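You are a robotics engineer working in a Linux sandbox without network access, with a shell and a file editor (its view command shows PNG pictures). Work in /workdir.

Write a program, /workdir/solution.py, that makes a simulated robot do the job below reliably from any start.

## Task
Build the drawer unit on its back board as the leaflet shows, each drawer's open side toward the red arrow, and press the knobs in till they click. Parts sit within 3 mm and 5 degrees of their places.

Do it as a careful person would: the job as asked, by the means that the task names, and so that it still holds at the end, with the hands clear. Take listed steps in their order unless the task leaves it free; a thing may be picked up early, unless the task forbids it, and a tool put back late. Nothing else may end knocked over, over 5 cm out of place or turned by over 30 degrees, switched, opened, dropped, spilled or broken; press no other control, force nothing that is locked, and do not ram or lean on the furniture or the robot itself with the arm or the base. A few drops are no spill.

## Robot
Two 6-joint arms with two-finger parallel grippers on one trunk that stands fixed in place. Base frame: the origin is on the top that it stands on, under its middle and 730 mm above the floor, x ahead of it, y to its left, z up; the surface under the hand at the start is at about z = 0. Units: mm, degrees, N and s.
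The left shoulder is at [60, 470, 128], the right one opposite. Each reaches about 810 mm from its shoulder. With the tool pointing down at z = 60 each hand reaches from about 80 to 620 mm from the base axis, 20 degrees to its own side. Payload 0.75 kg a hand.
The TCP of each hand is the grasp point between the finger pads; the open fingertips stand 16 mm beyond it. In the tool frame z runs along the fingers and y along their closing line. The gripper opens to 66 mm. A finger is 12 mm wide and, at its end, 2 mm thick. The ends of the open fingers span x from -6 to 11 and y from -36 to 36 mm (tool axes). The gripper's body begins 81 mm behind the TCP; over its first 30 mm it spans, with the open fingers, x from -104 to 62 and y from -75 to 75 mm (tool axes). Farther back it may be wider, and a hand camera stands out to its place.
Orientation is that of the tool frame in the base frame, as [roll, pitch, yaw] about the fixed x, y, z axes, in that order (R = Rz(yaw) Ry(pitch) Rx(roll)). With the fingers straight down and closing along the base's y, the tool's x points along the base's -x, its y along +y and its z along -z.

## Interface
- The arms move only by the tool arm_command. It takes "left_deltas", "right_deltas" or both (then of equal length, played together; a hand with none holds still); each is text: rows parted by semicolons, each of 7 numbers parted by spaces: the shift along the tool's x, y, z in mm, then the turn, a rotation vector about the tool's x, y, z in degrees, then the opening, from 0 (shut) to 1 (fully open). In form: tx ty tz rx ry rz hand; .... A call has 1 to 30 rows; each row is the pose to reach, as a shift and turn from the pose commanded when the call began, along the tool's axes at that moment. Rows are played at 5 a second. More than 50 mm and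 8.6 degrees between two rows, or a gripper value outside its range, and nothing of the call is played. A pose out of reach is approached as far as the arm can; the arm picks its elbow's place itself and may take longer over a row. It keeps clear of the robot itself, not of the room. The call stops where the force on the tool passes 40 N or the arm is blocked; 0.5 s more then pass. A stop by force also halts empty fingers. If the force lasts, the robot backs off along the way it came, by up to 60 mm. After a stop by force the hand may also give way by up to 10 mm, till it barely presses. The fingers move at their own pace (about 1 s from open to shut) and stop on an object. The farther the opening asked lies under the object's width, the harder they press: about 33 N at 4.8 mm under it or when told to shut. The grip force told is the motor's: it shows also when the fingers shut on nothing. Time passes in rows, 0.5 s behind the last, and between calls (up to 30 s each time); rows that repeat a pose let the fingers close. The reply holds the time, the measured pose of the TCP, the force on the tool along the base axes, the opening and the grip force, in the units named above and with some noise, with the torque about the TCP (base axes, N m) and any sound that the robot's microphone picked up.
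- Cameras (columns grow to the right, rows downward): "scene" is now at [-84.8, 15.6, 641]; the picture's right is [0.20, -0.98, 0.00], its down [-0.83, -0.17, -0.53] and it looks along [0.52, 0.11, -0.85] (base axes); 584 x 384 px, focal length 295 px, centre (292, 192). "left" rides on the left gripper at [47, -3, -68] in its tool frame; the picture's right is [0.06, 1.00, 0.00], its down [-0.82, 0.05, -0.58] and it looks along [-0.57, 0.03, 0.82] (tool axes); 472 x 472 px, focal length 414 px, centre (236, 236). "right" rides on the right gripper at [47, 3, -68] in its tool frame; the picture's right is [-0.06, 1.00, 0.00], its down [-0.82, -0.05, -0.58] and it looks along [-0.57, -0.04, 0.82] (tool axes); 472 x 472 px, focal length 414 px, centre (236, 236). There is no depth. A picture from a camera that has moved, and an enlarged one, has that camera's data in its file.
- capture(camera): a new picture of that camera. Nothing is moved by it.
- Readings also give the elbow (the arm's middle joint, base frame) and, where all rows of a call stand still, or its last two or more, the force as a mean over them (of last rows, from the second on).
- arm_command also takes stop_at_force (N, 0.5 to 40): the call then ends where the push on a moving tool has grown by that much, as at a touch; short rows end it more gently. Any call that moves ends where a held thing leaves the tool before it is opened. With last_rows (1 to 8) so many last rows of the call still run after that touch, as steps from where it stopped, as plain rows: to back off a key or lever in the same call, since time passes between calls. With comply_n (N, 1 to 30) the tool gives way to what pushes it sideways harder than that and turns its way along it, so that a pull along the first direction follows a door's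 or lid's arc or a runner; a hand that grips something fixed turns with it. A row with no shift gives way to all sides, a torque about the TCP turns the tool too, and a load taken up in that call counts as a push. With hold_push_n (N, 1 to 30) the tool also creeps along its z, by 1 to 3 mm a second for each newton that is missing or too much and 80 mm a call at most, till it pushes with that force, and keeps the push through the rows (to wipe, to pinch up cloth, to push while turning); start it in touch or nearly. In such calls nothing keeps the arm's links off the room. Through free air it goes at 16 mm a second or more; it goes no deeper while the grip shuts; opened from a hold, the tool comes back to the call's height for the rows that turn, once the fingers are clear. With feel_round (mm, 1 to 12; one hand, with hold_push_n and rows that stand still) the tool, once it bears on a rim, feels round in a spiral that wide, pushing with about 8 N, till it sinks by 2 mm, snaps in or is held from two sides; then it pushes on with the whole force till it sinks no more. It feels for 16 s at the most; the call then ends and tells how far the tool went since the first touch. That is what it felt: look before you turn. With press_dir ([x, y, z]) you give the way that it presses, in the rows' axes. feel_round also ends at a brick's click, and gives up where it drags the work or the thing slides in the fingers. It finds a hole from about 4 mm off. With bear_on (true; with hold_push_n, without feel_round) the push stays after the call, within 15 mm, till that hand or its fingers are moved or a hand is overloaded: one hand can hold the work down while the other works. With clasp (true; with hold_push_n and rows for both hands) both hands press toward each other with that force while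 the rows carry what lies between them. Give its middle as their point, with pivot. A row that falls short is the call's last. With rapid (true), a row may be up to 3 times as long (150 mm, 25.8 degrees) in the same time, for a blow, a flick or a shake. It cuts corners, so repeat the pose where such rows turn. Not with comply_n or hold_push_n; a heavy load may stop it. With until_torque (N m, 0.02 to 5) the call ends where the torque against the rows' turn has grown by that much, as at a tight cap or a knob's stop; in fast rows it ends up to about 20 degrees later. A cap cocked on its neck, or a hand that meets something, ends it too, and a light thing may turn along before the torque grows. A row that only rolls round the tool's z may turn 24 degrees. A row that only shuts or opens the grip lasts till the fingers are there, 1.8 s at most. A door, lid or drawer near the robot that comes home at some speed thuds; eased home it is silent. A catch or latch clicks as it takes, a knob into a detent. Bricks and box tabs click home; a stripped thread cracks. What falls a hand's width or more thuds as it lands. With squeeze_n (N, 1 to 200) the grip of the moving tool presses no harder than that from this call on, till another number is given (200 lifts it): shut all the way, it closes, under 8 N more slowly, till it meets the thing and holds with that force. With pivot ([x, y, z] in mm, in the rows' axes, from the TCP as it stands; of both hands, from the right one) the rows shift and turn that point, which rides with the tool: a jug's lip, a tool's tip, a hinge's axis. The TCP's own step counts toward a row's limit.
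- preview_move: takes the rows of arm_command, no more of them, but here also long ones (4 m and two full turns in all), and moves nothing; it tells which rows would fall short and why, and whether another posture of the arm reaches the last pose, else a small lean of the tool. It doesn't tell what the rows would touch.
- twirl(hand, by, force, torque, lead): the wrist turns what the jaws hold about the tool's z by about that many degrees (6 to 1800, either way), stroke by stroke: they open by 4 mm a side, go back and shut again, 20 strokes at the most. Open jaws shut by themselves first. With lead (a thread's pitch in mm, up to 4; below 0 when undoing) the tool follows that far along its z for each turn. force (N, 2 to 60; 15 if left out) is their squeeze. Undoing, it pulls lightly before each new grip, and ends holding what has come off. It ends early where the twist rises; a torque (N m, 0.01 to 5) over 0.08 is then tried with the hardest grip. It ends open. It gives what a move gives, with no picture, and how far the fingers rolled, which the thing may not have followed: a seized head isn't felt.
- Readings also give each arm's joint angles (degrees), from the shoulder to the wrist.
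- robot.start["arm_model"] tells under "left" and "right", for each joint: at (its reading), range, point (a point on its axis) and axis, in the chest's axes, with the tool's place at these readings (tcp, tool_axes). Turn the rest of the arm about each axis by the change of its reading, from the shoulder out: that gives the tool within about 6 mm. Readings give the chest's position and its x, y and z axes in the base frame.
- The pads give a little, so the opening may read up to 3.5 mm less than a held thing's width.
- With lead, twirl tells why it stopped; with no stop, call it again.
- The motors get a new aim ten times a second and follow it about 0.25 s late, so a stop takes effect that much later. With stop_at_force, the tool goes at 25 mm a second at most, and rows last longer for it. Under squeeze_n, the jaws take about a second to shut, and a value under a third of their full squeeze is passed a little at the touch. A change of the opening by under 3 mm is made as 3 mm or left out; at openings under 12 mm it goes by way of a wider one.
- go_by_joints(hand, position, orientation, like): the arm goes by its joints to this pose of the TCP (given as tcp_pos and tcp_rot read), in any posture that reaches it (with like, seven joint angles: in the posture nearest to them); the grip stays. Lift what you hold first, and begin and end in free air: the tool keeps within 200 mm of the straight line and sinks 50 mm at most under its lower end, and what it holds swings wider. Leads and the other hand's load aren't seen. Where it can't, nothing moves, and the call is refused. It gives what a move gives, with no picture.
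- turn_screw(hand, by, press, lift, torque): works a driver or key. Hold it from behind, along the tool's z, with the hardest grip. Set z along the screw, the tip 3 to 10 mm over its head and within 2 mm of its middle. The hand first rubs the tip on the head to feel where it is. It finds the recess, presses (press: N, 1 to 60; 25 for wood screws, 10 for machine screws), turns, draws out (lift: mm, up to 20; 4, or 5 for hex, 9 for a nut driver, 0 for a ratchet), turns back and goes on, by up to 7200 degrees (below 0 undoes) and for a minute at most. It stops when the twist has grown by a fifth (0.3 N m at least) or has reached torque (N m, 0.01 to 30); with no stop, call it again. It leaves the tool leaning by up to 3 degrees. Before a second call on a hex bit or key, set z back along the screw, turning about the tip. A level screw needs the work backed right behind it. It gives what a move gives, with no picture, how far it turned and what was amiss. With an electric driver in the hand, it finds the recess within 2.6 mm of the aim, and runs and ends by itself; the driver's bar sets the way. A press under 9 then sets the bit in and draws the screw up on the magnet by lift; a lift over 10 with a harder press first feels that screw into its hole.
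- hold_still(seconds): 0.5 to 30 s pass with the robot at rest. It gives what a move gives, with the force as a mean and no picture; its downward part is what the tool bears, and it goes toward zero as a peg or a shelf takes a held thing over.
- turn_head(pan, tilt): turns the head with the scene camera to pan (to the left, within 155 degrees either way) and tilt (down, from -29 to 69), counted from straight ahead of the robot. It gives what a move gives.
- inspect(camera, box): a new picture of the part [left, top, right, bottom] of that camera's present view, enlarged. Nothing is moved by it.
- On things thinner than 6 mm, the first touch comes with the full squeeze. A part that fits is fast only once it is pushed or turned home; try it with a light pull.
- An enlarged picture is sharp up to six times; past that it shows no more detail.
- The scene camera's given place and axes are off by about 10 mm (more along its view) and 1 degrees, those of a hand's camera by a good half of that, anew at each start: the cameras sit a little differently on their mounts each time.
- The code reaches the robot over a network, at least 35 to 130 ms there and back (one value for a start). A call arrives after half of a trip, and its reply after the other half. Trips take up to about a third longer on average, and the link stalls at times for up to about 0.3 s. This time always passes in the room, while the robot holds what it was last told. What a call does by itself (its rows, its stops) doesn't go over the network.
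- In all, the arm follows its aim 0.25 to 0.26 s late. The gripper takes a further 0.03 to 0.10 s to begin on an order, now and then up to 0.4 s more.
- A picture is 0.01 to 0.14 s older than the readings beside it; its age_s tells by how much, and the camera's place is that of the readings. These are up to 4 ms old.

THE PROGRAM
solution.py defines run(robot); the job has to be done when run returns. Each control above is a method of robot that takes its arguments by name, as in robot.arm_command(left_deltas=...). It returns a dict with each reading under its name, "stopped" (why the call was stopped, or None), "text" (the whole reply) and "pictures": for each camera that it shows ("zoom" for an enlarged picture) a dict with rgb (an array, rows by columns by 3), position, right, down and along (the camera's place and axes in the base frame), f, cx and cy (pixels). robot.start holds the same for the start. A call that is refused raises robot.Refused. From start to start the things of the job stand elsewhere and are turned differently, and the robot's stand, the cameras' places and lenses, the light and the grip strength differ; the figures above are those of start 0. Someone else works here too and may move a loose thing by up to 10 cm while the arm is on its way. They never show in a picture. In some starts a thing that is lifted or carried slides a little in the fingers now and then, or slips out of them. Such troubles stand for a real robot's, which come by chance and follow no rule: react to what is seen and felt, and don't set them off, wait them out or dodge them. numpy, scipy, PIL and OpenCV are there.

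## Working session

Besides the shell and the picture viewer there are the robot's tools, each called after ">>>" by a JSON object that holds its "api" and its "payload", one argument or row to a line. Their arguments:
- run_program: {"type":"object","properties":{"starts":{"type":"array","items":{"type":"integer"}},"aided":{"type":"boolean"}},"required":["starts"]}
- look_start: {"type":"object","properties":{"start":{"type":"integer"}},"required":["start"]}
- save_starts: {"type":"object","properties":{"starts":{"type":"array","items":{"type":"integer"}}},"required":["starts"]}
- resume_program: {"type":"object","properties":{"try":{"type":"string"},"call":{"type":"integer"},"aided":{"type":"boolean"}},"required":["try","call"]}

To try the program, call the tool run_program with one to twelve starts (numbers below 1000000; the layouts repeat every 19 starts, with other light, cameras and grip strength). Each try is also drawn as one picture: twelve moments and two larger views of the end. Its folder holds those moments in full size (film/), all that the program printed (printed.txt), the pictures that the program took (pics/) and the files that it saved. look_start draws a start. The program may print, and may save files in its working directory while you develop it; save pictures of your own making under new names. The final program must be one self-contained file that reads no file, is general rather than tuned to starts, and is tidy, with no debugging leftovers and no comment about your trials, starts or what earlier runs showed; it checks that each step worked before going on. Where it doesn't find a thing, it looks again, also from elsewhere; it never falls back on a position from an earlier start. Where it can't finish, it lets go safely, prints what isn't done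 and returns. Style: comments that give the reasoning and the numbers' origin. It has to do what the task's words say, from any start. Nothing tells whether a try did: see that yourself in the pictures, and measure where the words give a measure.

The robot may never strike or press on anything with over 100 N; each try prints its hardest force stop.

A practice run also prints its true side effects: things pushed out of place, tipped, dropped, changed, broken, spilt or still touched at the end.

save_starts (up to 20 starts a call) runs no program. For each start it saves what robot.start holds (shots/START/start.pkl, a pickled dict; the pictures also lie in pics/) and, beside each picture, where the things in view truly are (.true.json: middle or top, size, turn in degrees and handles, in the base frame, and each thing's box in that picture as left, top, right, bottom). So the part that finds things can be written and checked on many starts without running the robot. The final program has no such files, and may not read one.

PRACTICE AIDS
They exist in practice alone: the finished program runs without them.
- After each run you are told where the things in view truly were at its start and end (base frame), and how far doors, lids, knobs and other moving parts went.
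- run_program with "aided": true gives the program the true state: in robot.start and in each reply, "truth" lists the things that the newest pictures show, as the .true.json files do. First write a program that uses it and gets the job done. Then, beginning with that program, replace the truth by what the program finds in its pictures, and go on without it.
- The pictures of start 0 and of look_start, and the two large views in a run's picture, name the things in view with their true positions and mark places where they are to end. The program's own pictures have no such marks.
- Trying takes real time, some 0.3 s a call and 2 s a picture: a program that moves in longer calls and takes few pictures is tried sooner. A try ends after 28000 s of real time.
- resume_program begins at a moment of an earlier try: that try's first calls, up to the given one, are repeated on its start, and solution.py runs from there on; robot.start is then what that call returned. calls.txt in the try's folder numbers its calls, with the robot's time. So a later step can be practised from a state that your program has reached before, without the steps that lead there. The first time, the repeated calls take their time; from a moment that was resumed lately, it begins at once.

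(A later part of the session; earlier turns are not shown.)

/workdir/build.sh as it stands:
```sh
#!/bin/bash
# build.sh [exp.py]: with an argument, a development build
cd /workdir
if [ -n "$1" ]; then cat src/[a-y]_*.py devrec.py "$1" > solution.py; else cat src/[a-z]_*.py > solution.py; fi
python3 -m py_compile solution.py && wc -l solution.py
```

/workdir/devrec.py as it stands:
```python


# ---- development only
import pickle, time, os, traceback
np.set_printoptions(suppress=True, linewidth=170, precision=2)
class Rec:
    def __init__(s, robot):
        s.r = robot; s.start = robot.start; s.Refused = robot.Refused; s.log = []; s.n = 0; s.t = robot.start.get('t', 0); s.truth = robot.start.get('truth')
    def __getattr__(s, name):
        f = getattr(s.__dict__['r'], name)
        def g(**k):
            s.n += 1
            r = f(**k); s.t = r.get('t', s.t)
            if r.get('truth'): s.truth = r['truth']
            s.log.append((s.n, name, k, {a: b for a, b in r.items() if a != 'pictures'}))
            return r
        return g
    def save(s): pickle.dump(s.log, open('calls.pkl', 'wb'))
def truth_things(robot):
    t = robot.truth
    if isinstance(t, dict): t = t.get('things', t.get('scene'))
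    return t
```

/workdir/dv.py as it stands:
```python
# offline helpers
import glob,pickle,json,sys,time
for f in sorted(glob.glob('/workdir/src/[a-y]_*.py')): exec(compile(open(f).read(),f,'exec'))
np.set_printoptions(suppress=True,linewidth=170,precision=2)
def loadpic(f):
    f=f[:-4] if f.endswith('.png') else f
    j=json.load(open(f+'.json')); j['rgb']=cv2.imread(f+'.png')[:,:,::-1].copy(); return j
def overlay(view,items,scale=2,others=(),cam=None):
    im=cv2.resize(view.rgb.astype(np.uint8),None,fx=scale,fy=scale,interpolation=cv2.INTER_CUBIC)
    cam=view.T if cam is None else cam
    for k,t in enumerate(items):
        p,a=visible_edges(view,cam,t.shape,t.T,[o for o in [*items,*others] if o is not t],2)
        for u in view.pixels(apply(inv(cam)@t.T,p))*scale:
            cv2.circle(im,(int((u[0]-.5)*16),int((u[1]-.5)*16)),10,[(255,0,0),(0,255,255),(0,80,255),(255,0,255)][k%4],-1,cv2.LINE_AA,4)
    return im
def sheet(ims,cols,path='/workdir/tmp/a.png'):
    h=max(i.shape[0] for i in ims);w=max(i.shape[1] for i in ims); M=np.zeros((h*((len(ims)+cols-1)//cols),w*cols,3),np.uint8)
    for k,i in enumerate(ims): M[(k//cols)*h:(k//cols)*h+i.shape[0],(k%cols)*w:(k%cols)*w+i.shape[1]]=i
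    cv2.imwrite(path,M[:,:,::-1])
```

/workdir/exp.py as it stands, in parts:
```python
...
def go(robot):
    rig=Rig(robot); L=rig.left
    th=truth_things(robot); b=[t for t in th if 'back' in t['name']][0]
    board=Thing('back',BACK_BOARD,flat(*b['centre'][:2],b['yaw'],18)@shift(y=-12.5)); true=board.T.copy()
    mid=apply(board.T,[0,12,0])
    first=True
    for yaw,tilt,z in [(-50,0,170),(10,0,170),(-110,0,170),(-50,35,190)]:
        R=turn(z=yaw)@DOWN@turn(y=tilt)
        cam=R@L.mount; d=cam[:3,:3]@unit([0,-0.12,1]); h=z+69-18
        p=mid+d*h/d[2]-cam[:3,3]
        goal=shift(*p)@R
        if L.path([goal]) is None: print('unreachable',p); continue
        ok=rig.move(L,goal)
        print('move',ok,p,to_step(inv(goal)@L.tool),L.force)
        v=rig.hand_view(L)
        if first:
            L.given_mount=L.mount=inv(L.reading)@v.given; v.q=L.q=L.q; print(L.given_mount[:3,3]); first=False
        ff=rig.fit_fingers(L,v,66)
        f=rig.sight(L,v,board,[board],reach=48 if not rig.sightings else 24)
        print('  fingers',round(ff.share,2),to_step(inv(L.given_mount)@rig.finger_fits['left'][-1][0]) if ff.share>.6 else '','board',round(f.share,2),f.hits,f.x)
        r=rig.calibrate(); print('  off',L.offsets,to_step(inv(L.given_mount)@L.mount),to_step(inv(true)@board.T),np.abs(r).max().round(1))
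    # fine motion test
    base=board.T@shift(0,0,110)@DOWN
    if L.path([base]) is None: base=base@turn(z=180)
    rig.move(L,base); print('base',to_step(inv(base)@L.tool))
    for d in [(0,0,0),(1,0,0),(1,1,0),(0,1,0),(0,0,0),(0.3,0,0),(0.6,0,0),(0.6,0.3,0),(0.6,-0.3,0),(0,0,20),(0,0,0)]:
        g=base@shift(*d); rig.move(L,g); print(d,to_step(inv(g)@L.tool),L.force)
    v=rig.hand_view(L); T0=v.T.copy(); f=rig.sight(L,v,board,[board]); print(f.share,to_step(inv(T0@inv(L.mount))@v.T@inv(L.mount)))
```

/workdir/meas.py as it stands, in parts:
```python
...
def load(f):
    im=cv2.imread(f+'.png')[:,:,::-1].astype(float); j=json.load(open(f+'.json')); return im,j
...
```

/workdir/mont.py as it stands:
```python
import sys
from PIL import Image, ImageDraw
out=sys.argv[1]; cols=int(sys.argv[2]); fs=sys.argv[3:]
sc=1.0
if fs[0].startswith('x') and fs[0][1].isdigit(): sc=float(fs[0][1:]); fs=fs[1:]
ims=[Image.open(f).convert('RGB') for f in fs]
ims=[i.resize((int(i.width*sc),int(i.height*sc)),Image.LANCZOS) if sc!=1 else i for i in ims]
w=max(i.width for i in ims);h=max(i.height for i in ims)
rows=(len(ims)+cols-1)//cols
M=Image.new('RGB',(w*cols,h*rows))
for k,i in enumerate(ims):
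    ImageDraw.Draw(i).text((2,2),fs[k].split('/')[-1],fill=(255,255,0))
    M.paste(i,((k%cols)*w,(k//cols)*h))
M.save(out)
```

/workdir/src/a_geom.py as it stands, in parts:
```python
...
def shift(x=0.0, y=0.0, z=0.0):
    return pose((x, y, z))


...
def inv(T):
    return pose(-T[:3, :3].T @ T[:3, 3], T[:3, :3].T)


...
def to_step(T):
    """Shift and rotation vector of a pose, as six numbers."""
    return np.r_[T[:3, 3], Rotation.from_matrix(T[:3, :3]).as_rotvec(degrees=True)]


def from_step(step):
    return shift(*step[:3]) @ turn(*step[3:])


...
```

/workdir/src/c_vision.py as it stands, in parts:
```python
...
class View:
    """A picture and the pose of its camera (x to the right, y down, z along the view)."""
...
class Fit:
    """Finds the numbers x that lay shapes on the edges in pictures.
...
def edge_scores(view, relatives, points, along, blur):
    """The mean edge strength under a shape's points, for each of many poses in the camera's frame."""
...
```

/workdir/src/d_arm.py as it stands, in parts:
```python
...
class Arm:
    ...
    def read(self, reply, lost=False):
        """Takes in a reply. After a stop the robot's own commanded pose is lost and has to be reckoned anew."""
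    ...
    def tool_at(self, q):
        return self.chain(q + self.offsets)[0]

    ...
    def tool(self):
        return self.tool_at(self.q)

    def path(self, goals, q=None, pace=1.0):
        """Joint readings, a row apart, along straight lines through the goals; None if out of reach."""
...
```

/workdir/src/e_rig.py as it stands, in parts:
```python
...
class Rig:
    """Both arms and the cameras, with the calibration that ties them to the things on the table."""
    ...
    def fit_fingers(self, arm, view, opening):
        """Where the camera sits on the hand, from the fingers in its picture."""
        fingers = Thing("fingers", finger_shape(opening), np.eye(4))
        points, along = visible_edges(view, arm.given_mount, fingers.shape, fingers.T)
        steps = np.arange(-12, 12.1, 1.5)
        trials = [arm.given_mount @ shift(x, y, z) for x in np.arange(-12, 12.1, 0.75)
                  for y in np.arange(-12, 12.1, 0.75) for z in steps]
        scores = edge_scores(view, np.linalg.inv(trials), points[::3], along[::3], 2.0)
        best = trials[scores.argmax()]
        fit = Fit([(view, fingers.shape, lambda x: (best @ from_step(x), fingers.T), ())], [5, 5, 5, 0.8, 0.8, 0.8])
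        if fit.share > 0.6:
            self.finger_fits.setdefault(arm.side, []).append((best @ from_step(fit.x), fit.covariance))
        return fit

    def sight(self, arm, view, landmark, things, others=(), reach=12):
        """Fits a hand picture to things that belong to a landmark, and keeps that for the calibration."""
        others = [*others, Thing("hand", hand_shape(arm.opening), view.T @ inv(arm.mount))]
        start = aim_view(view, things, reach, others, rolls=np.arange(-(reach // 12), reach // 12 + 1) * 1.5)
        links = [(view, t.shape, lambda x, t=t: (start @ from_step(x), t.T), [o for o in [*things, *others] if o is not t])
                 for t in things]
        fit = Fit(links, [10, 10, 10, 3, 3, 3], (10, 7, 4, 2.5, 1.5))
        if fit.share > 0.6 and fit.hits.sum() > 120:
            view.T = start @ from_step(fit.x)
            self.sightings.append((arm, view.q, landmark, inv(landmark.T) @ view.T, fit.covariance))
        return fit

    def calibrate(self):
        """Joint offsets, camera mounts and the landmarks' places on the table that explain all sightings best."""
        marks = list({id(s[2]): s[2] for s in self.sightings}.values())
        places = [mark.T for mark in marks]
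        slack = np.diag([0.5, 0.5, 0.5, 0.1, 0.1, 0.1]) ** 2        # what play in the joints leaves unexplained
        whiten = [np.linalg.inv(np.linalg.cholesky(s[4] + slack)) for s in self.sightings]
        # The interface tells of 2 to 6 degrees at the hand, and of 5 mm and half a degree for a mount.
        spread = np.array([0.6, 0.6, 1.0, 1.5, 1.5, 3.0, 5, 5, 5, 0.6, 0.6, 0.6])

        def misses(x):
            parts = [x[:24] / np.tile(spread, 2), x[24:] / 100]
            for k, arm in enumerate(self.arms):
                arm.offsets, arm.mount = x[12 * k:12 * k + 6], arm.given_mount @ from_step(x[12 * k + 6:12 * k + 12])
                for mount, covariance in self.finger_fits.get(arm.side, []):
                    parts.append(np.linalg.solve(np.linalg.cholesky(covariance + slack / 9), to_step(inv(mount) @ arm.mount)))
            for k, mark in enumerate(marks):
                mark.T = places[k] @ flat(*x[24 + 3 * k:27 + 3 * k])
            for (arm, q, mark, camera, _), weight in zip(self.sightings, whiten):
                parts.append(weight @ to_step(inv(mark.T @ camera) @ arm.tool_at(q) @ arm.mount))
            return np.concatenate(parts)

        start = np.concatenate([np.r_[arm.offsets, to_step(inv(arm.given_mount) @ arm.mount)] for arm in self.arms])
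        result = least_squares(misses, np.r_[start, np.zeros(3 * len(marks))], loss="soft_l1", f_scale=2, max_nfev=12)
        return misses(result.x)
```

>>> {"api": "run_program", "payload": {
  "starts": [0,3,8],
  "aided": true
}}

```text
start 0: the program ran to its end; ended at 31 s after 19 calls; force stops 0; side effects: none; picture: runs/008_start0/film.png
truly, at the start (base frame, mm): grooved back board middle [241.0, 149.0, 9.0], turned -15.0 degrees; short divider middle [207.0, 385.0, 46.0], turned -90.0 degrees; short divider middle [248.0, 385.0, 46.0], turned -90.0 degrees; long divider middle [289.0, 385.0, 46.0], turned -90.0 degrees; cross board middle [330.0, 385.0, 50.0], turned -90.0 degrees; cross board middle [371.0, 385.0, 50.0], turned -90.0 degrees; side board middle [412.0, 385.0, 50.0], turned -90.0 degrees; side board middle [453.0, 385.0, 50.0], turned -90.0 degrees; pale drawer middle [155.0, -26.0, 44.0], turned -102.0 degrees; dark drawer middle [170.0, -136.0, 44.0], turned -119.0 degrees; pale drawer middle [301.0, -169.0, 44.0], turned -86.0 degrees; dark drawer middle [274.0, -24.0, 44.0], turned -114.0 degrees; pale drawer middle [434.0, 46.0, 44.0], turned -83.0 degrees; dark drawer middle [425.0, -52.0, 44.0], turned -55.0 degrees; brass knob middle [210.0, -215.0, 23.0], turned 90.0 degrees; brass knob middle [220.0, -264.0, 9.0], turned 30.0 degrees
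truly, at the end (base frame, mm): grooved back board middle [241.0, 149.0, 9.0], turned -15.0 degrees; short divider middle [207.0, 385.0, 46.0], turned -90.0 degrees; short divider middle [248.0, 385.0, 46.0], turned -90.0 degrees; long divider middle [289.0, 385.0, 46.0], turned -90.0 degrees; cross board middle [330.0, 385.0, 50.0], turned -90.0 degrees; cross board middle [371.0, 385.0, 50.0], turned -90.0 degrees; pale drawer middle [155.0, -26.0, 44.0], turned -102.0 degrees; dark drawer middle [170.0, -136.0, 44.0], turned -119.0 degrees; pale drawer middle [301.0, -169.0, 44.0], turned -86.0 degrees; dark drawer middle [274.0, -24.0, 44.0], turned -114.0 degrees; pale drawer middle [434.0, 46.0, 44.0], turned -83.0 degrees; dark drawer middle [425.0, -52.0, 44.0], turned -55.0 degrees; brass knob middle [210.0, -215.0, 23.0], turned 90.0 degrees; brass knob middle [220.0, -264.0, 9.0], turned 30.0 degrees; brass knob middle [249.0, -306.0, 9.0], turned 14.0 degrees; brass knob middle [360.0, -215.0, 23.0], turned 90.0 degrees
read 1188
/workdir/runs/008_start0 15:30:54 2
move True [191.49 199.38 169.4 ] [ 0.62 -0.25  1.7   0.09  0.43 -0.03] [ 1.2 -0.8 -1.2]
[ 47.99  -3.21 -69.66]
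  fingers 0.94 [-3.25 -7.29  3.22 -0.55 -0.18  0.02] board 0.88 [862] [-3.72 -7.95  4.15 -1.24  0.68  1.09]
  off [ 1.16 -0.89  1.12 -0.51 -2.39 -0.91] [-2.   -5.12  2.71  0.54 -0.81  0.12] [ 0.51 -0.26  0.    0.    0.    0.87] 6.1
move True [176.19 138.78 174.5 ] [ 0.12  0.32 -0.66 -0.03  0.02 -0.22] [-0.7  0.3  0.1]
  fingers 0.96 [-3.24 -7.26  3.19 -0.54 -0.17  0.07] board 0.87 [692] [-4.28  0.95  1.11  0.33  0.75  0.72]
  off [ 0.   -0.02  0.01  0.26 -1.31 -3.81] [-3.21 -7.19  3.16 -0.48 -0.2   0.05] [ 2.81 -0.04  0.    0.    0.   -0.26] 1.6
move True [264.48 213.23 176.06] [ 0.13  0.4   3.15  0.29  0.32 -0.08] [ 2.5 -4.3  0.3]
  fingers 0.96 [-3.26 -7.44  3.24 -0.66 -0.16  0.06] board 0.92 [1073] [-0.48  0.49 -0.15  0.17  0.02 -0.1 ]
  off [ 0.   -0.03  0.01  0.12 -1.17 -4.01] [-3.04 -7.13  3.14 -0.44 -0.3   0.06] [ 2.88  0.56  0.    0.    0.   -0.56] 1.8
unreachable [262.67 123.37 177.67]
base [-1.14 -0.69 -1.13  0.36 -0.1  -0.08]
(0, 0, 0) [ 0.08  0.63 -0.59 -0.2   0.03 -0.11] [1.5 0.  1.4]
(1, 0, 0) [-0.42 -0.13  1.08  0.08  0.05  0.02] [ 0.4 -0.2 -0.8]
(1, 1, 0) [ 0.19  0.27  1.62 -0.21  0.21 -0.29] [-1.9  2.5 -3.5]
(0, 1, 0) [-1.15  0.09 -0.2  -0.07 -0.1  -0.35] [-0.5  0.6  0. ]
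(0, 0, 0) [-0.13  0.27 -0.1  -0.01 -0.01  0.1 ] [-3.8  6.3 -2. ]
(0.3, 0, 0) [-0.36  0.15 -0.11  0.07  0.03 -0.17] [-2.4  3.3 -1.4]
(0.6, 0, 0) [-0.36  0.89  0.6  -0.15  0.03  0.02] [ 0.6 -0.4 -0.3]
(0.6, 0.3, 0) [-0.01 -0.03  0.59  0.05  0.17  0.12] [ 1.1 -1.8  0.7]
(0.6, -0.3, 0) [-0.26  0.34 -0.32 -0.03 -0.04 -0.29] [-0.1  0.2  0.3]
(0, 0, 20) [ 0.45  0.53  0.49 -0.01  0.12 -0.07] [0.  0.8 0.1]
(0, 0, 0) [ 0.24  1.21  5.33 -0.5   0.33 -0.18] [ 2.  -2.  -1.3]
0.8667621776504298 [ 0.65 -0.7  -0.19  0.05 -0.01  0.04]
real 29.899637460708618 sim 30.7

start 3: the program ran to its end; ended at 28 s after 19 calls; force stops 0; side effects: none; picture: runs/008_start3/film.png
truly, at the start (base frame, mm): grooved back board middle [317.0, 131.0, 9.0], turned -76.0 degrees; short divider middle [207.0, 385.0, 46.0], turned -90.0 degrees; short divider middle [248.0, 385.0, 46.0], turned -90.0 degrees; long divider middle [289.0, 385.0, 46.0], turned -90.0 degrees; cross board middle [330.0, 385.0, 50.0], turned -90.0 degrees; cross board middle [371.0, 385.0, 50.0], turned -90.0 degrees; side board middle [412.0, 385.0, 50.0], turned -90.0 degrees; side board middle [453.0, 385.0, 50.0], turned -90.0 degrees; pale drawer middle [111.0, 35.0, 44.0], turned -71.0 degrees; dark drawer middle [98.0, -83.0, 44.0], turned 20.0 degrees; pale drawer middle [232.0, -109.0, 44.0], turned -104.0 degrees; dark drawer middle [332.0, -86.0, 44.0], turned -108.0 degrees; pale drawer middle [420.0, -55.0, 44.0], turned -96.0 degrees; dark drawer middle [420.0, -152.0, 44.0], turned -98.0 degrees; brass knob middle [210.0, -215.0, 23.0], turned 90.0 degrees; brass knob middle [161.0, -257.0, 9.0], turned -119.0 degrees
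truly, at the end (base frame, mm): grooved back board middle [317.0, 131.0, 9.0], turned -76.0 degrees; short divider middle [207.0, 385.0, 46.0], turned -90.0 degrees; short divider middle [248.0, 385.0, 46.0], turned -90.0 degrees; long divider middle [289.0, 385.0, 46.0], turned -90.0 degrees; cross board middle [330.0, 385.0, 50.0], turned -90.0 degrees; cross board middle [371.0, 385.0, 50.0], turned -90.0 degrees; side board middle [412.0, 385.0, 50.0], turned -90.0 degrees; side board middle [453.0, 385.0, 50.0], turned -90.0 degrees; pale drawer middle [111.0, 35.0, 44.0], turned -71.0 degrees; dark drawer middle [98.0, -83.0, 44.0], turned 20.0 degrees; pale drawer middle [232.0, -109.0, 44.0], turned -104.0 degrees; dark drawer middle [332.0, -86.0, 44.0], turned -108.0 degrees; pale drawer middle [420.0, -55.0, 44.0], turned -96.0 degrees; dark drawer middle [420.0, -152.0, 44.0], turned -98.0 degrees; brass knob middle [210.0, -215.0, 23.0], turned 90.0 degrees; brass knob middle [161.0, -257.0, 9.0], turned -119.0 degrees
read 1188
/workdir/runs/008_start3 15:30:55 2
move True [267.75 181.89 169.31] [-0.12 -0.3   3.11 -0.06  0.43  0.03] [ 1.  -1.6 -0.8]
[ 47.83  -3.1  -69.57]
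  fingers 1.0 [-5.31  0.21  1.58 -0.22  0.01 -0.5 ] board 0.87 [760] [-2.91 -0.42 -0.56 -0.06  0.6  -0.11]
  off [-1.82  0.02  0.03  1.96  1.27  1.78] [-3.81  0.36  1.31 -0.17 -0.67 -0.45] [ 0.05 -0.28  0.    0.    0.   -1.65] 4.5
move True [244.37 121.08 170.29] [-1.13  0.07  0.85 -0.06 -0.02 -0.01] [-1.2  2.8 -2.2]
  fingers 0.91 [-5.35  0.81  1.24  0.1   0.09 -0.32] board 0.92 [1088] [ 1.81 -0.54 -1.16 -0.05 -0.38 -0.02]
  off [-0.   -0.04  0.1   2.5   0.84  3.22] [-5.13  0.56  1.39 -0.03 -0.07 -0.42] [  6.24 -12.31   0.     0.     0.    -1.57] 1.7
move True [342.71 198.15 170.24] [ 0.46 -0.36 -0.75  0.01  0.09 -0.01] [-1.6  2.  -0.9]
  fingers 0.97 [-5.19  0.21  1.52 -0.24 -0.05 -0.45] board 0.95 [856] [ 1.76  1.63  1.15  0.23 -0.21 -0.24]
  off [ 0.   -0.23  0.33  2.51  0.99  4.11] [-4.97  0.43  1.41 -0.11 -0.18 -0.44] [  3.86 -12.39   0.     0.     0.    -0.73] 1.7
unreachable [335.48 111.53 176.15]
base [-0.75 -1.11 -0.5   0.17 -0.19 -0.09]
(0, 0, 0) [-0.04  0.3  -0.55 -0.15 -0.04 -0.07] [ 4.1 -1.8  1.4]
(1, 0, 0) [ 0.21 -0.64  1.6   0.08  0.18 -0.09] [ 1.6 -3.   0.3]
(1, 1, 0) [-0.37  0.17 -0.59  0.02  0.01 -0.09] [-3.4  5.1 -3.3]
(0, 1, 0) [-0.96  0.   -0.88 -0.01 -0.1   0.01] [-0.8 -0.1  0.2]
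(0, 0, 0) [1.   0.13 1.89 0.16 0.31 0.01] [-4.6  8.2 -4.5]
(0.3, 0, 0) [-1.04  0.24  0.74 -0.1  -0.03 -0.02] [ 4.3 -5.5  1.7]
(0.6, 0, 0) [0.41 0.43 1.78 0.32 0.16 0.01] [-2.3  2.3 -2.1]
(0.6, 0.3, 0) [ 0.17 -0.43  1.5   0.04  0.22  0.01] [ 3.6 -4.   2.8]
(0.6, -0.3, 0) [ 0.11 -0.04  1.6   0.08  0.13 -0.01] [-0.6  1.1 -2.3]
(0, 0, 20) [ 0.73 -0.23 -0.58 -0.12  0.06 -0.17] [-0.9  1.9  0.4]
(0, 0, 0) [-0.18  0.77  6.25  0.29  0.63 -0.01] [-1.5  2.7 -4.6]
0.9012158054711246 [ 0.66 -0.54 -0.64  0.07  0.    0.06]
real 27.239083766937256 sim 28.1

start 8: the program ran to its end; ended at 31 s after 19 calls; force stops 0; side effects: none; picture: runs/008_start8/film.png
truly, at the start (base frame, mm): grooved back board middle [252.0, 132.0, 9.0], turned 6.0 degrees; short divider middle [207.0, 385.0, 46.0], turned -90.0 degrees; short divider middle [248.0, 385.0, 46.0], turned -90.0 degrees; long divider middle [289.0, 385.0, 46.0], turned -90.0 degrees; cross board middle [330.0, 385.0, 50.0], turned -90.0 degrees; cross board middle [371.0, 385.0, 50.0], turned -90.0 degrees; side board middle [412.0, 385.0, 50.0], turned -90.0 degrees; side board middle [453.0, 385.0, 50.0], turned -90.0 degrees; pale drawer middle [166.0, -57.0, 44.0], turned -85.0 degrees; dark drawer middle [209.0, -146.0, 44.0], turned -117.0 degrees; pale drawer middle [317.0, -153.0, 44.0], turned -119.0 degrees; dark drawer middle [240.0, -24.0, 44.0], turned -91.0 degrees; pale drawer middle [362.0, -51.0, 44.0], turned -111.0 degrees; dark drawer middle [413.0, -153.0, 44.0], turned -88.0 degrees; brass knob middle [137.0, -272.0, 9.0], turned 132.0 degrees; brass knob middle [175.0, -271.0, 9.0], turned -155.0 degrees
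truly, at the end (base frame, mm): grooved back board middle [252.0, 132.0, 9.0], turned 6.0 degrees; short divider middle [207.0, 385.0, 46.0], turned -90.0 degrees; short divider middle [248.0, 385.0, 46.0], turned -90.0 degrees; long divider middle [289.0, 385.0, 46.0], turned -90.0 degrees; cross board middle [330.0, 385.0, 50.0], turned -90.0 degrees; cross board middle [371.0, 385.0, 50.0], turned -90.0 degrees; side board middle [412.0, 385.0, 50.0], turned -90.0 degrees; pale drawer middle [166.0, -57.0, 44.0], turned -85.0 degrees; dark drawer middle [209.0, -146.0, 44.0], turned -117.0 degrees; pale drawer middle [317.0, -153.0, 44.0], turned -119.0 degrees; dark drawer middle [240.0, -24.0, 44.0], turned -91.0 degrees; pale drawer middle [362.0, -51.0, 44.0], turned -111.0 degrees; dark drawer middle [413.0, -153.0, 44.0], turned -88.0 degrees; brass knob middle [137.0, -272.0, 9.0], turned 132.0 degrees; brass knob middle [175.0, -271.0, 9.0], turned -155.0 degrees; brass knob middle [264.0, -270.0, 9.0], turned 177.0 degrees
read 1188
/workdir/runs/008_start8 15:30:54 2
move True [199.7  185.88 173.74] [ 0.64 -0.25  1.44  0.02  0.28  0.19] [-1.5  1.2 -3.9]
[ 44.51  -1.46 -64.97]
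  fingers 0.83 [ 0.05  0.71 -9.   -0.21 -0.62  0.76] board 0.62 [495] [  0.67   5.42 -13.08  -0.11  -0.42   1.31]
  off [ 0.69 -1.48 -0.92 -0.6   0.63 -0.71] [-0.19  0.34 -2.32 -0.47 -0.6   0.86] [ 0.1  -0.12  0.    0.    0.    0.68] 31.5
move True [177.69 114.86 171.94] [ 0.91  0.5  -0.23 -0.14 -0.09  0.03] [-1.3  1.9 -1. ]
  fingers 0.82 [-0.15  1.06 -9.41 -0.09 -0.46  0.85] board 0.81 [758] [-7.72 -5.93 -5.64 -1.    1.69  0.27]
  off [-0.11 -0.29 -1.53 -0.62 -0.06  3.16] [-0.24  1.18 -9.34  0.06 -0.42  0.83] [9.69 6.64 0.   0.   0.   5.62] 5.4
move True [272.4  198.66 165.72] [-0.09 -0.12  3.69  0.22  0.25  0.07] [ 0.1  0.8 -2.7]
  fingers 0.99 [ -5.12   3.33 -18.38  -0.26   0.68  -0.25] board 0.85 [805] [-10.35  -7.51  -3.19  -2.03   1.97   1.27]
  off [-0.    0.26 -1.91 -0.44 -0.19 -3.34] [-0.84  1.14 -9.61 -0.17 -0.3   0.67] [ 7.02 -4.53  0.    0.    0.   -0.78] 43.9
unreachable [265.69 109.78 170.67]
base [ 0.87 -0.03 -0.7   0.01  0.25  0.  ]
(0, 0, 0) [ 0.28  0.89  0.2  -0.26 -0.09  0.09] [-2.9  6.8 -4. ]
(1, 0, 0) [ 0.67 -0.71  0.09  0.05 -0.02 -0.19] [-1.7  2.6 -1.6]
(1, 1, 0) [ 0.43 -0.65  1.   -0.13  0.    0.13] [ 0.5  0.9 -0.9]
(0, 1, 0) [-0.04 -0.14  0.8  -0.06  0.15  0.11] [ 2.5 -2.9  0.5]
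(0, 0, 0) [-0.1  -0.21 -1.43  0.   -0.11 -0.28] [-1.7  4.   0.1]
(0.3, 0, 0) [ 0.    0.57  0.59 -0.06 -0.04  0.01] [-3.1  3.7 -2.6]
(0.6, 0, 0) [-0.3  -0.17 -1.72 -0.1  -0.02  0.03] [ 0.8 -0.8  2.4]
(0.6, 0.3, 0) [ 0.27 -0.47  0.38  0.07  0.1   0.05] [ 1.8 -5.   2.6]
(0.6, -0.3, 0) [-0.16  0.5   0.28 -0.05 -0.03  0.02] [-1.2  2.8 -1.5]
(0, 0, 20) [ 0.21  0.68 -1.66  0.08 -0.1   0.11] [-2.7  3.6 -1. ]
(0, 0, 0) [ 0.51  0.16  4.09 -0.46  0.4  -0.  ] [ 0.8 -0.5 -2.4]
0.8440233236151603 [ 4.84 -3.15 -1.47 -0.32  0.04 -0.  ]
real 32.484917879104614 sim 30.8
```

```bash
cd /workdir
ls runs/008_start8/pics; python3 mont.py tmp/m1.png 4 runs/008_start8/pics/0*[1-9]_left.png; cat runs/008_start8/pics/002_left.json
```

```text
000_left.json
000_left.png
000_right.json
000_right.png
000_scene.json
000_scene.png
002_left.json
002_left.png
005_left.json
005_left.png
008_left.json
008_left.png
024_left.json
024_left.png
{"position": [169.7, 219.2, 237.5], "right": [0.7284, 0.6851, 0.0005], "down": [0.5615, -0.5974, 0.5726], "along": [0.3926, -0.4168, -0.8198], "f": 413.8, "cx": 236.0, "cy": 236.0, "age_s": 0.028}
```

View /workdir/tmp/m1.png

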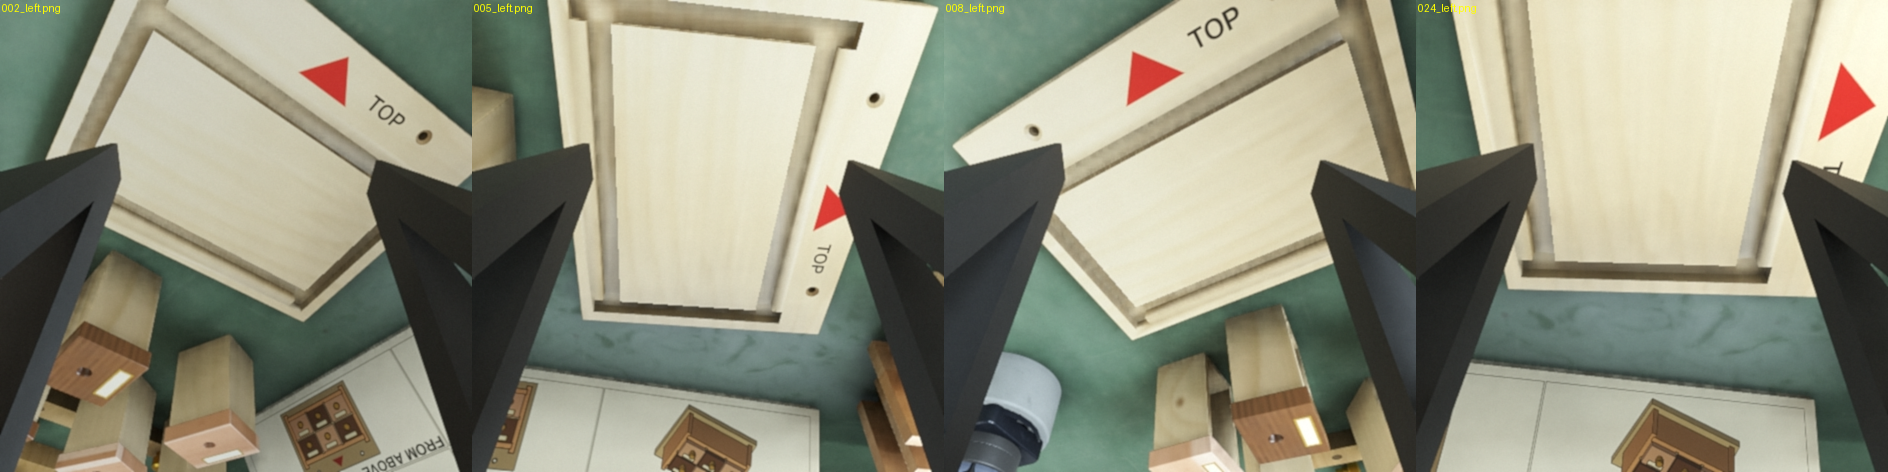

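```bash
cd /workdir && cat >> dv.py <<'EOF'
class Replay:
    """Gives back the replies of a run, whatever is asked."""
    class Refused(Exception): pass
    def __init__(s,folder):
        s.folder=folder; s.log=pickle.load(open(folder+'/calls.pkl','rb')); s.k=0
        n=int(folder.rstrip('/').split('start')[-1])
        if os.path.exists(folder+'/start.pkl'): s.start=pickle.load(open(folder+'/start.pkl','rb'))
        else: s.start=pickle.load(open(f'/workdir/shots/{n}/start.pkl','rb'))
        s.files=sorted(f for f in glob.glob(folder+'/pics/*.png') if '/000_' not in f); s.p=0
    def __getattr__(s,name):
        def g(**k):
            n,nm,kk,r=s.log[s.k]; s.k+=1; assert nm==name,(n,nm,name)
            r=dict(r)
            if name in('capture','inspect'):
                r['pictures']={kk['camera'] if name=='capture' else 'zoom':loadpic(s.files[s.p])}; s.p+=1
            return r
        return g
import os
EOF
python3 - <<'EOF'
import re
p='/workdir/devrec.py'; s=open(p).read()
s=s.replace("def save(s): pickle.dump(s.log, open('calls.pkl', 'wb'))","def save(s): pickle.dump(s.log, open('calls.pkl', 'wb')); pickle.dump(dict(s.start), open('start.pkl', 'wb'))")
open(p,'w').write(s)
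p='/workdir/src/e_rig.py'; s=open(p).read()
old=s[s.index("        steps = np.arange(-12, 12.1, 1.5)"):s.index("    def sight(")]
new='''        sideways = np.arange(-18, 18.1, 1.0)
        trials = np.tile(np.eye(4), (len(sideways) ** 2, 1, 1))
        trials[:, :2, 3] = -np.dstack(np.meshgrid(sideways, sideways)).reshape(-1, 2)
        found = []
        for ahead in np.arange(-30, 30.1, 2.0):
            relatives = shift(z=-ahead) @ trials @ inv(arm.given_mount)
            scores = edge_scores(view, relatives, points[::3], along[::3], 2.0)
            found.append((scores.max(), inv(relatives[scores.argmax()])))
        fits = []
        for _, best in sorted(found, key=lambda f: -f[0])[:5]:
            links = [(view, fingers.shape, lambda x: (best @ from_step(x), fingers.T), ())]
            fit = Fit(links, [5, 5, 5, 0.8, 0.8, 0.8])
            fits.append((fit.share, best @ from_step(fit.x), fit))
        share, mount, fit = max(fits, key=lambda f: f[0])
        if share > 0.8:
            self.finger_fits.setdefault(arm.side, []).append((mount, fit.covariance))
        return fit

'''
s=s.replace(old,new).replace("3.0, 5, 5, 5, 0.6, 0.6, 0.6]","3.0, 6, 6, 10, 0.6, 0.6, 0.6]")
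open(p,'w').write(s)
EOF
cat > t4.py <<'EOF'
exec(open('dv.py').read())
class R: pass
ims=[]
for s in range(19):
    r=R(); r.start=pickle.load(open(f'shots/{s}/start.pkl','rb')); rig=Rig(r)
    for arm in rig.arms:
        t0=time.time(); V=View(r.start['pictures'][arm.side]); f=rig.fit_fingers(arm,V,66)
        M=rig.finger_fits[arm.side][-1][0] if f.share>.8 else arm.given_mount
        print(s,arm.side[0],round(f.share,2),to_step(inv(arm.given_mount)@M),arm.given_mount[:3,3],M[:3,3],round(V.f),round(time.time()-t0,1))
EOF
python3 t4.py
```

```text
0 l 0.99 [-4.43 -7.14  3.32 -0.46 -0.11  0.02] [ 48.21  -2.11 -69.6 ] [ 51.87  -6.76 -62.76] 414 0.5
0 r 1.0 [ 1.61 -5.83 -2.53  0.01 -0.1  -0.07] [ 46.69   2.86 -69.32] [ 52.81   4.85 -68.03] 414 0.4
1 l 0.91 [-2.94 -5.46  5.38 -0.99  0.89  0.25] [ 46.79  -3.47 -69.62] [ 48.    -6.49 -62.08] 414 0.4
1 r 0.93 [ 0.73 -3.36 -2.68  0.02 -0.3   0.33] [ 47.18   3.13 -69.32] [ 51.42   4.12 -69.57] 414 0.4
2 l 0.92 [-5.51 -4.96  0.65  0.02  0.38 -0.77] [ 47.81  -3.59 -69.72] [ 51.16  -9.31 -66.34] 414 0.4
2 r 0.97 [ 2.25 -0.8  -9.55 -0.06 -0.22 -0.43] [ 47.08   3.37 -69.61] [ 53.09   5.99 -76.95] 414 0.4
3 l 0.99 [-5.79  0.33  1.75 -0.19 -0.02 -0.49] [ 48.09  -2.61 -69.69] [ 46.46  -8.32 -68.44] 414 0.4
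3 r 0.98 [ 4.83 -2.72  2.29 -0.04 -0.26 -0.11] [ 46.8    2.85 -69.63] [ 47.43   7.73 -66.19] 414 0.4
4 l 0.98 [ 2.4   3.35 -2.57  0.05  0.21 -0.26] [ 45.92  -2.91 -69.63] [ 44.8   -0.44 -73.65] 414 0.4
4 r 0.98 [ 4.15 -1.14  2.22 -0.42 -0.26 -0.02] [ 47.4    2.57 -69.61] [ 46.81   6.69 -67.14] 414 0.4
5 l 0.79 [0. 0. 0. 0. 0. 0.] [ 47.48  -3.22 -69.19] [ 47.48  -3.22 -69.19] 414 0.5
5 r 0.99 [ 1.11 -2.88  6.46 -0.97  0.28 -0.54] [ 46.78   3.16 -69.31] [ 45.36   4.17 -62.36] 414 0.4
6 l 0.96 [ -4.58  -0.99 -12.15  -0.39   0.35   0.46] [ 46.38  -3.67 -69.51] [ 53.88  -8.7  -78.9 ] 414 0.4
6 r 0.92 [ 0.8  -3.19  8.34 -0.41 -0.41 -0.6 ] [ 47.38   2.85 -69.6 ] [ 45.16   3.51 -60.94] 414 0.5
7 l 0.99 [-3.86 -3.63  6.18 -0.28  0.97 -0.12] [ 46.42  -2.4  -68.94] [ 45.61  -6.21 -61.79] 414 0.5
7 r 0.95 [-2.93 -0.95 -2.92  0.19 -0.61 -0.62] [ 46.94   2.68 -69.07] [ 49.57  -0.1  -70.91] 414 0.4
8 l 0.97 [ -4.86   2.53 -18.72  -0.26   0.74  -0.15] [ 43.59  -1.64 -65.26] [ 51.99  -6.99 -82.03] 414 0.4
8 r 0.68 [0. 0. 0. 0. 0. 0.] [ 46.98   2.75 -69.41] [ 46.98   2.75 -69.41] 414 0.4
9 l 0.98 [-2.43 -3.94 -1.68 -0.45  1.02 -0.17] [ 47.18  -1.98 -69.29] [ 51.22  -4.66 -68.41] 414 0.4
9 r 0.96 [ 3.65 -1.81  6.34  0.16 -0.03 -0.11] [ 46.87   2.46 -69.1 ] [ 44.49   5.97 -62.86] 414 0.4
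10 l 1.0 [ 5.38 -1.02 -3.87 -0.18 -0.01 -0.01] [ 48.1   -2.86 -69.32] [ 51.48   2.33 -71.89] 414 0.4
10 r 1.0 [ 7.53  1.67  5.72 -0.38  0.09  0.15] [ 46.82   2.85 -69.55] [ 41.73  10.09 -65.82] 414 0.4
11 l 0.41 [0. 0. 0. 0. 0. 0.] [ 48.    -3.66 -69.43] [ 48.    -3.66 -69.43] 414 0.5
11 r 0.92 [ 3.35 -1.05  0.23 -0.36 -0.54 -0.54] [ 47.16   3.06 -69.39] [ 47.69   6.44 -68.6 ] 414 0.5
12 l 0.87 [ 5.94 -5.16 -0.13 -0.03  0.5   0.25] [ 47.    -1.94 -69.5 ] [ 51.63   3.75 -66.65] 414 0.5
12 r 0.86 [ 2.68  1.92 -2.67  0.15 -0.14  0.15] [ 46.91   2.6  -69.29] [ 46.7    5.27 -72.58] 414 0.5
13 l 0.88 [-5.64 -3.84 -5.16  0.09  0.41  0.05] [ 46.18  -3.28 -69.31] [ 51.94  -9.28 -71.32] 414 0.5
13 r 0.9 [ 0.62 -4.72 -4.33  0.01 -0.41 -0.02] [ 47.3    2.76 -69.32] [ 53.59   3.76 -70.14] 414 0.4
14 l 0.94 [-0.58  2.28 12.69 -0.29  0.39  0.31] [ 47.7   -3.75 -69.53] [ 38.51  -3.76 -60.47] 414 0.5
14 r 0.96 [-3.17 -2.72 10.98 -0.3  -0.21 -0.89] [ 47.41   3.09 -69.52] [ 43.51  -0.3  -58.97] 414 0.4
15 l 0.98 [ 8.3   0.67 -0.29  0.09  0.38  0.44] [ 47.41  -3.75 -69.24] [ 47.52   4.56 -69.86] 414 0.4
15 r 0.94 [-4.44  1.4   2.97 -0.65 -0.44 -1.04] [ 47.16   2.95 -69.49] [ 44.57  -1.65 -67.87] 414 0.4
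16 l 0.43 [0. 0. 0. 0. 0. 0.] [ 46.11  -2.99 -69.63] [ 46.11  -2.99 -69.63] 414 0.4
16 r 0.94 [ 1.5  -3.23 -0.51 -0.23 -0.29  0.48] [ 47.16   2.8  -69.28] [ 50.     4.47 -67.83] 414 0.5
17 l 0.47 [0. 0. 0. 0. 0. 0.] [ 47.16  -3.72 -69.28] [ 47.16  -3.72 -69.28] 414 0.5
17 r 0.87 [ 5.21  2.94 -6.41 -0.53 -0.27 -0.38] [ 47.31   3.09 -69.42] [ 48.27   8.37 -76.36] 414 0.4
18 l 0.95 [-3.87  5.27 -0.64  0.05  0.28  0.22] [ 47.71  -2.67 -69.42] [ 43.55  -6.29 -72.98] 414 0.4
18 r 0.91 [ 0.56 -5.67 -4.21  0.28 -0.68 -0.42] [ 46.62   2.73 -69.25] [ 53.64   3.71 -69.43] 414 0.4
```

```bash
cd /workdir && cat > t5.py <<'EOF'
exec(open('dv.py').read())
for n in (0,3,8):
    robot=Replay(f'runs/008_start{n}')
    th=json.load(open(f'shots/{n}/pics/000_scene.true.json'))['things']
    robot.truth=th
    def truth_things(r): return th
    src=open('exp.py').read(); exec(src[src.index('def go'):].replace("print(d,to_step","(d,to_step"))
    go(robot)
EOF
python3 t5.py
```

```text
move True [191.49 199.38 169.4 ] [ 0.62 -0.25  1.7   0.09  0.43 -0.03] [ 1.2 -0.8 -1.2]
[ 47.99  -3.21 -69.66]
  fingers 0.94 [-3.25 -7.28  3.22 -0.55 -0.18  0.02] board 0.88 [862] [-3.72 -7.95  4.15 -1.24  0.68  1.09]
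  off [ 1.16 -0.89  1.12 -0.51 -2.38 -0.91] [-2.   -5.13  2.71  0.53 -0.81  0.12] [ 0.51 -0.26  0.    0.    0.    0.87] 6.1
move True [176.19 138.78 174.51] [ 0.11  0.32 -0.66 -0.03  0.02 -0.22] [-0.7  0.3  0.1]
  fingers 0.96 [-3.24 -7.26  3.19 -0.54 -0.17  0.07] board 0.87 [692] [-4.27  0.95  1.11  0.33  0.75  0.72]
  off [ 0.   -0.02  0.01  0.26 -1.31 -3.81] [-3.21 -7.19  3.16 -0.48 -0.2   0.05] [ 2.8  -0.04  0.    0.    0.   -0.26] 1.6
move True [264.48 213.23 176.06] [ 0.13  0.4   3.15  0.29  0.31 -0.08] [ 2.5 -4.3  0.3]
  fingers 0.96 [-3.26 -7.43  3.24 -0.66 -0.16  0.06] board 0.92 [1073] [-0.48  0.49 -0.15  0.17  0.02 -0.1 ]
  off [ 0.   -0.03  0.01  0.12 -1.18 -4.01] [-3.04 -7.13  3.14 -0.44 -0.3   0.06] [ 2.88  0.56  0.    0.    0.   -0.56] 1.8
unreachable [262.67 123.37 177.67]
base [-1.14 -0.69 -1.13  0.36 -0.1  -0.08]
0.8667621776504298 [ 0.65 -0.7  -0.19  0.05 -0.01  0.04]
move True [267.75 181.89 169.31] [-0.12 -0.3   3.11 -0.06  0.43  0.03] [ 1.  -1.6 -0.8]
[ 47.83  -3.1  -69.57]
  fingers 1.0 [-5.31  0.2   1.58 -0.22  0.01 -0.5 ] board 0.87 [760] [-2.91 -0.42 -0.56 -0.06  0.6  -0.11]
  off [-1.82  0.02  0.03  1.96  1.27  1.78] [-3.82  0.36  1.32 -0.17 -0.67 -0.45] [ 0.05 -0.28  0.    0.    0.   -1.65] 4.5
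move True [244.36 121.08 170.29] [-1.14  0.07  0.85 -0.06 -0.02 -0.01] [-1.2  2.8 -2.2]
  fingers 0.91 [-5.33  0.77  1.25  0.07  0.08 -0.33] board 0.92 [1088] [ 1.81 -0.54 -1.16 -0.05 -0.38 -0.02]
  off [-0.   -0.04  0.09  2.5   0.84  3.22] [-5.13  0.55  1.4  -0.03 -0.07 -0.42] [  6.22 -12.32   0.     0.     0.    -1.56] 1.7
move True [342.73 198.17 170.25] [ 0.43 -0.39 -0.74  0.02  0.09 -0.02] [-1.6  2.  -0.9]
  fingers 0.97 [-5.19  0.21  1.52 -0.24 -0.05 -0.45] board 0.95 [856] [ 1.74  1.63  1.14  0.23 -0.2  -0.23]
  off [ 0.   -0.23  0.33  2.51  0.99  4.11] [-4.97  0.42  1.41 -0.11 -0.18 -0.44] [  3.87 -12.39   0.     0.     0.    -0.73] 1.7
unreachable [335.48 111.54 176.15]
base [-0.75 -1.11 -0.51  0.17 -0.19 -0.09]
0.9012158054711246 [ 0.66 -0.54 -0.64  0.07  0.01  0.06]
move True [199.7  185.88 173.74] [ 0.64 -0.25  1.44  0.02  0.28  0.19] [-1.5  1.2 -3.9]
[ 44.51  -1.46 -64.97]
  fingers 0.98 [ -5.35   3.52 -18.4   -0.15   0.8   -0.24] board 0.62 [495] [  0.67   5.42 -13.08  -0.11  -0.42   1.31]
  off [ 0.91 -1.38 -0.82 -0.95  0.68 -1.16] [-1.81  1.5  -2.82 -0.44 -0.14 -0.29] [ 0.1  -0.15  0.    0.    0.    1.15] 73.9
move True [177.14 114.95 170.86] [ 0.65  0.83 -0.13 -0.44 -0.4   0.76] [-1.3  1.9 -1. ]
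  fingers 0.97 [ -5.26   3.17 -18.37  -0.38   0.75  -0.26] board 0.82 [756] [-7.88 -5.82 -6.04 -0.7   1.7   0.27]
  off [ 0.   -0.09  0.04 -0.4  -1.89  3.46] [ -5.26   3.53 -18.42  -0.12   0.75  -0.24] [5.31 7.72 0.   0.   0.   7.36] 2.5
move True [272.17 196.22 156.95] [ 1.59 -2.29  4.04  0.27  0.03 -0.18] [ 0.1  0.8 -2.7]
  fingers 0.99 [ -5.13   3.35 -18.39  -0.25   0.68  -0.25] board 0.85 [747] [-11.79  -3.89  -1.34  -0.95   2.4    1.15]
  off [-0.   -0.5   0.62 -0.35 -1.85 -2.09] [ -5.08   3.33 -18.39  -0.27   0.65  -0.26] [4.51 3.89 0.   0.   0.   1.76] 6.1
unreachable [264.68 112.35 162.03]
base [ 1.38 -2.29  6.63 -0.07  0.36  1.25]
0.8458083832335329 [ 1.36  2.04 -0.17  0.01  0.03  0.05]
```

```bash
cd /workdir && python3 - <<'EOF'
p='/workdir/exp.py'; s=open(p).read()
s=s.replace("        f=rig.sight(L,v,board,[board],reach=48","        rig.calibrate(); v.T=L.tool@L.mount\n        f=rig.sight(L,v,board,[board],reach=48")
s=s.replace("print(f.share,to_step(inv(T0@inv(L.mount))@v.T@inv(L.mount)))","print(f.share,to_step(inv(T0@inv(L.mount))@v.T@inv(L.mount))); r=rig.calibrate(); print(L.offsets); print(np.array([to_step(inv(m.T@c@inv(a.mount))@a.tool_at(q)) for a,q,m,c,_ in rig.sightings])); print(np.array([s[1] for s in rig.sightings]))")
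open(p,'w').write(s)
p='/workdir/src/e_rig.py'; s=open(p).read()
s=s.replace('''        result = least_squares(misses, np.r_[start, np.zeros(3 * len(marks))], loss="soft_l1", f_scale=2, max_nfev=12)
''','''        result = least_squares(misses, np.r_[start, np.zeros(3 * len(marks))], max_nfev=6)
        result = least_squares(misses, result.x, loss="cauchy", f_scale=2, max_nfev=8)
''')
s=s.replace("spread = np.array([0.6, 0.6, 1.0,","spread = np.array([1.0, 0.8, 1.0,")
open(p,'w').write(s)
EOF
python3 t5.py | grep -v -e move -e unreach -e base
```

```text
[ 47.99  -3.21 -69.66]
  fingers 0.94 [-3.25 -7.28  3.22 -0.55 -0.18  0.02] board 0.89 [863] [ 0.58 -1.04  0.69 -0.22 -0.22 -0.46]
  off [ 0.    0.01  0.    0.24 -1.32 -0.03] [-3.25 -7.23  3.21 -0.51 -0.18  0.02] [5.93 3.38 0.   0.   0.   3.57] 1.2
  fingers 0.96 [-3.24 -7.26  3.19 -0.54 -0.17  0.07] board 0.87 [686] [-3.35  2.69  1.46  0.56  0.8  -0.1 ]
  off [-0.   -0.04  0.03  0.26 -1.32 -3.77] [-3.21 -7.19  3.16 -0.47 -0.2   0.05] [ 2.84 -0.03  0.    0.    0.   -0.21] 1.8
  fingers 0.96 [-3.26 -7.43  3.24 -0.66 -0.16  0.06] board 0.92 [1074] [-0.45  0.58 -0.15  0.22  0.02 -0.1 ]
  off [ 0.   -0.   -0.03  0.13 -1.16 -4.09] [-3.06 -7.14  3.15 -0.45 -0.29  0.06] [ 2.97  0.47  0.    0.    0.   -0.63] 2.0
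0.8669527896995708 [ 0.65 -0.65 -0.21  0.06 -0.01  0.04]
[ 0.   -0.1   0.08  0.14 -1.19 -3.83]
[[-0.53 -1.04 -0.27 -0.08  0.1  -0.03]
 [ 0.16  0.84 -0.07 -0.04 -0.05  0.03]
 [-0.4   0.04 -0.04 -0.08 -0.19  0.01]
 [-0.36  0.37  0.08 -0.04  0.   -0.03]]
[[ 64.21  -9.39 112.17   0.23  77.75  14.14]
 [ 69.51  -0.11 100.29   0.49  82.03  81.69]
 [ 51.66  -4.55 105.96  -0.38  80.35 -54.53]
 [ 61.46   6.95 101.85  -0.27  72.96  50.  ]]
[ 47.83  -3.1  -69.57]
  fingers 1.0 [-5.31  0.2   1.58 -0.22  0.01 -0.5 ] board 0.87 [760] [ 2.95 -0.19 -2.23 -0.19 -0.74  0.39]
  off [-0.01 -0.02  0.06  2.51  1.28  0.01] [-5.27  0.26  1.56 -0.18 -0.01 -0.49] [  6.01 -16.66   0.     0.     0.    -4.71] 1.7
  fingers 0.91 [-5.33  0.77  1.25  0.07  0.08 -0.33] board 0.92 [1083] [ 2.84 -2.92 -2.22 -0.66 -0.64 -0.21]
  off [ 0.   -0.05  0.11  2.5   0.84  3.25] [-5.15  0.55  1.4  -0.04 -0.06 -0.43] [  6.17 -12.37   0.     0.     0.    -1.54] 1.7
  fingers 0.97 [-5.19  0.21  1.52 -0.24 -0.05 -0.45] board 0.95 [855] [ 1.62  1.59  1.08  0.3  -0.19 -0.22]
  off [ 0.   -0.26  0.37  2.51  1.    4.14] [-4.98  0.41  1.42 -0.12 -0.17 -0.44] [  3.68 -12.46   0.     0.     0.    -0.7 ] 1.8
0.8986384266263238 [ 0.68 -0.51 -0.61  0.07 -0.01  0.08]
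[ 0.   -0.38  0.5   2.52  0.99  4.22]
[[-0.24 -0.01 -0.   -0.01  0.01  0.03]
 [ 0.28  0.37 -0.02 -0.25  0.05 -0.04]
 [ 0.1  -0.42 -0.25 -0.12 -0.08 -0.01]
 [-0.53  0.33  0.41 -0.06  0.02 -0.06]]
[[ 54.39   0.77 101.06  -0.05  78.67   4.33]
 [ 63.9    7.48  91.77  -2.02  79.52  70.25]
 [ 44.     6.91  92.27  -2.56  80.   -69.23]
 [ 56.16  14.96  90.75  -2.52  73.91 -24.73]]
[ 44.51  -1.46 -64.97]
  fingers 0.98 [ -5.35   3.52 -18.4   -0.15   0.8   -0.24] board 0.83 [705] [-2.04 -1.24  1.91 -0.02  0.57 -0.04]
  off [ 0.01  0.05  0.03 -0.36 -2.03 -0.02] [ -5.23   3.51 -18.4   -0.15   0.74  -0.24] [10.75  3.38  0.    0.    0.    3.76] 1.8
  fingers 0.97 [ -5.26   3.17 -18.37  -0.38   0.75  -0.26] board 0.79 [600] [-0.57  4.94  1.64  1.03  0.01  0.07]
  off [-0.   -0.51  0.53 -0.12 -1.85 -3.08] [ -5.28   3.36 -18.36  -0.26   0.76  -0.25] [5.06 3.1  0.   0.   0.   0.85] 1.8
  fingers 0.99 [ -5.13   3.35 -18.39  -0.25   0.68  -0.25] board 0.91 [854] [ 0.56 -0.16 -0.03  0.09 -0.15 -0.15]
  off [ 0.   -0.25  0.25 -0.24 -1.64 -3.16] [ -5.04   3.41 -18.4   -0.22   0.63  -0.25] [5.46 2.42 0.   0.   0.   0.69] 1.8
0.8483063328424153 [ 0.52  1.75 -0.07  0.01 -0.15  0.07]
[ 0.   -0.24  0.24 -0.28 -1.63 -3.24]
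[[ 0.34  0.69 -0.56  0.01  0.26  0.09]
 [ 0.36 -0.58  0.57 -0.19 -0.13 -0.04]
 [-0.13 -0.54 -0.25 -0.14 -0.06 -0.01]
 [-0.36 -1.39  0.12 -0.03  0.1  -0.05]]
[[ 63.93  -7.04 108.8   -0.07  78.55  13.65]
 [ 70.94   5.09  97.15   0.63  79.54  82.3 ]
 [ 52.21  -1.14 105.94   0.4   77.39 -61.1 ]
 [ 60.24  11.91  96.15   0.78  74.34  68.73]]
```

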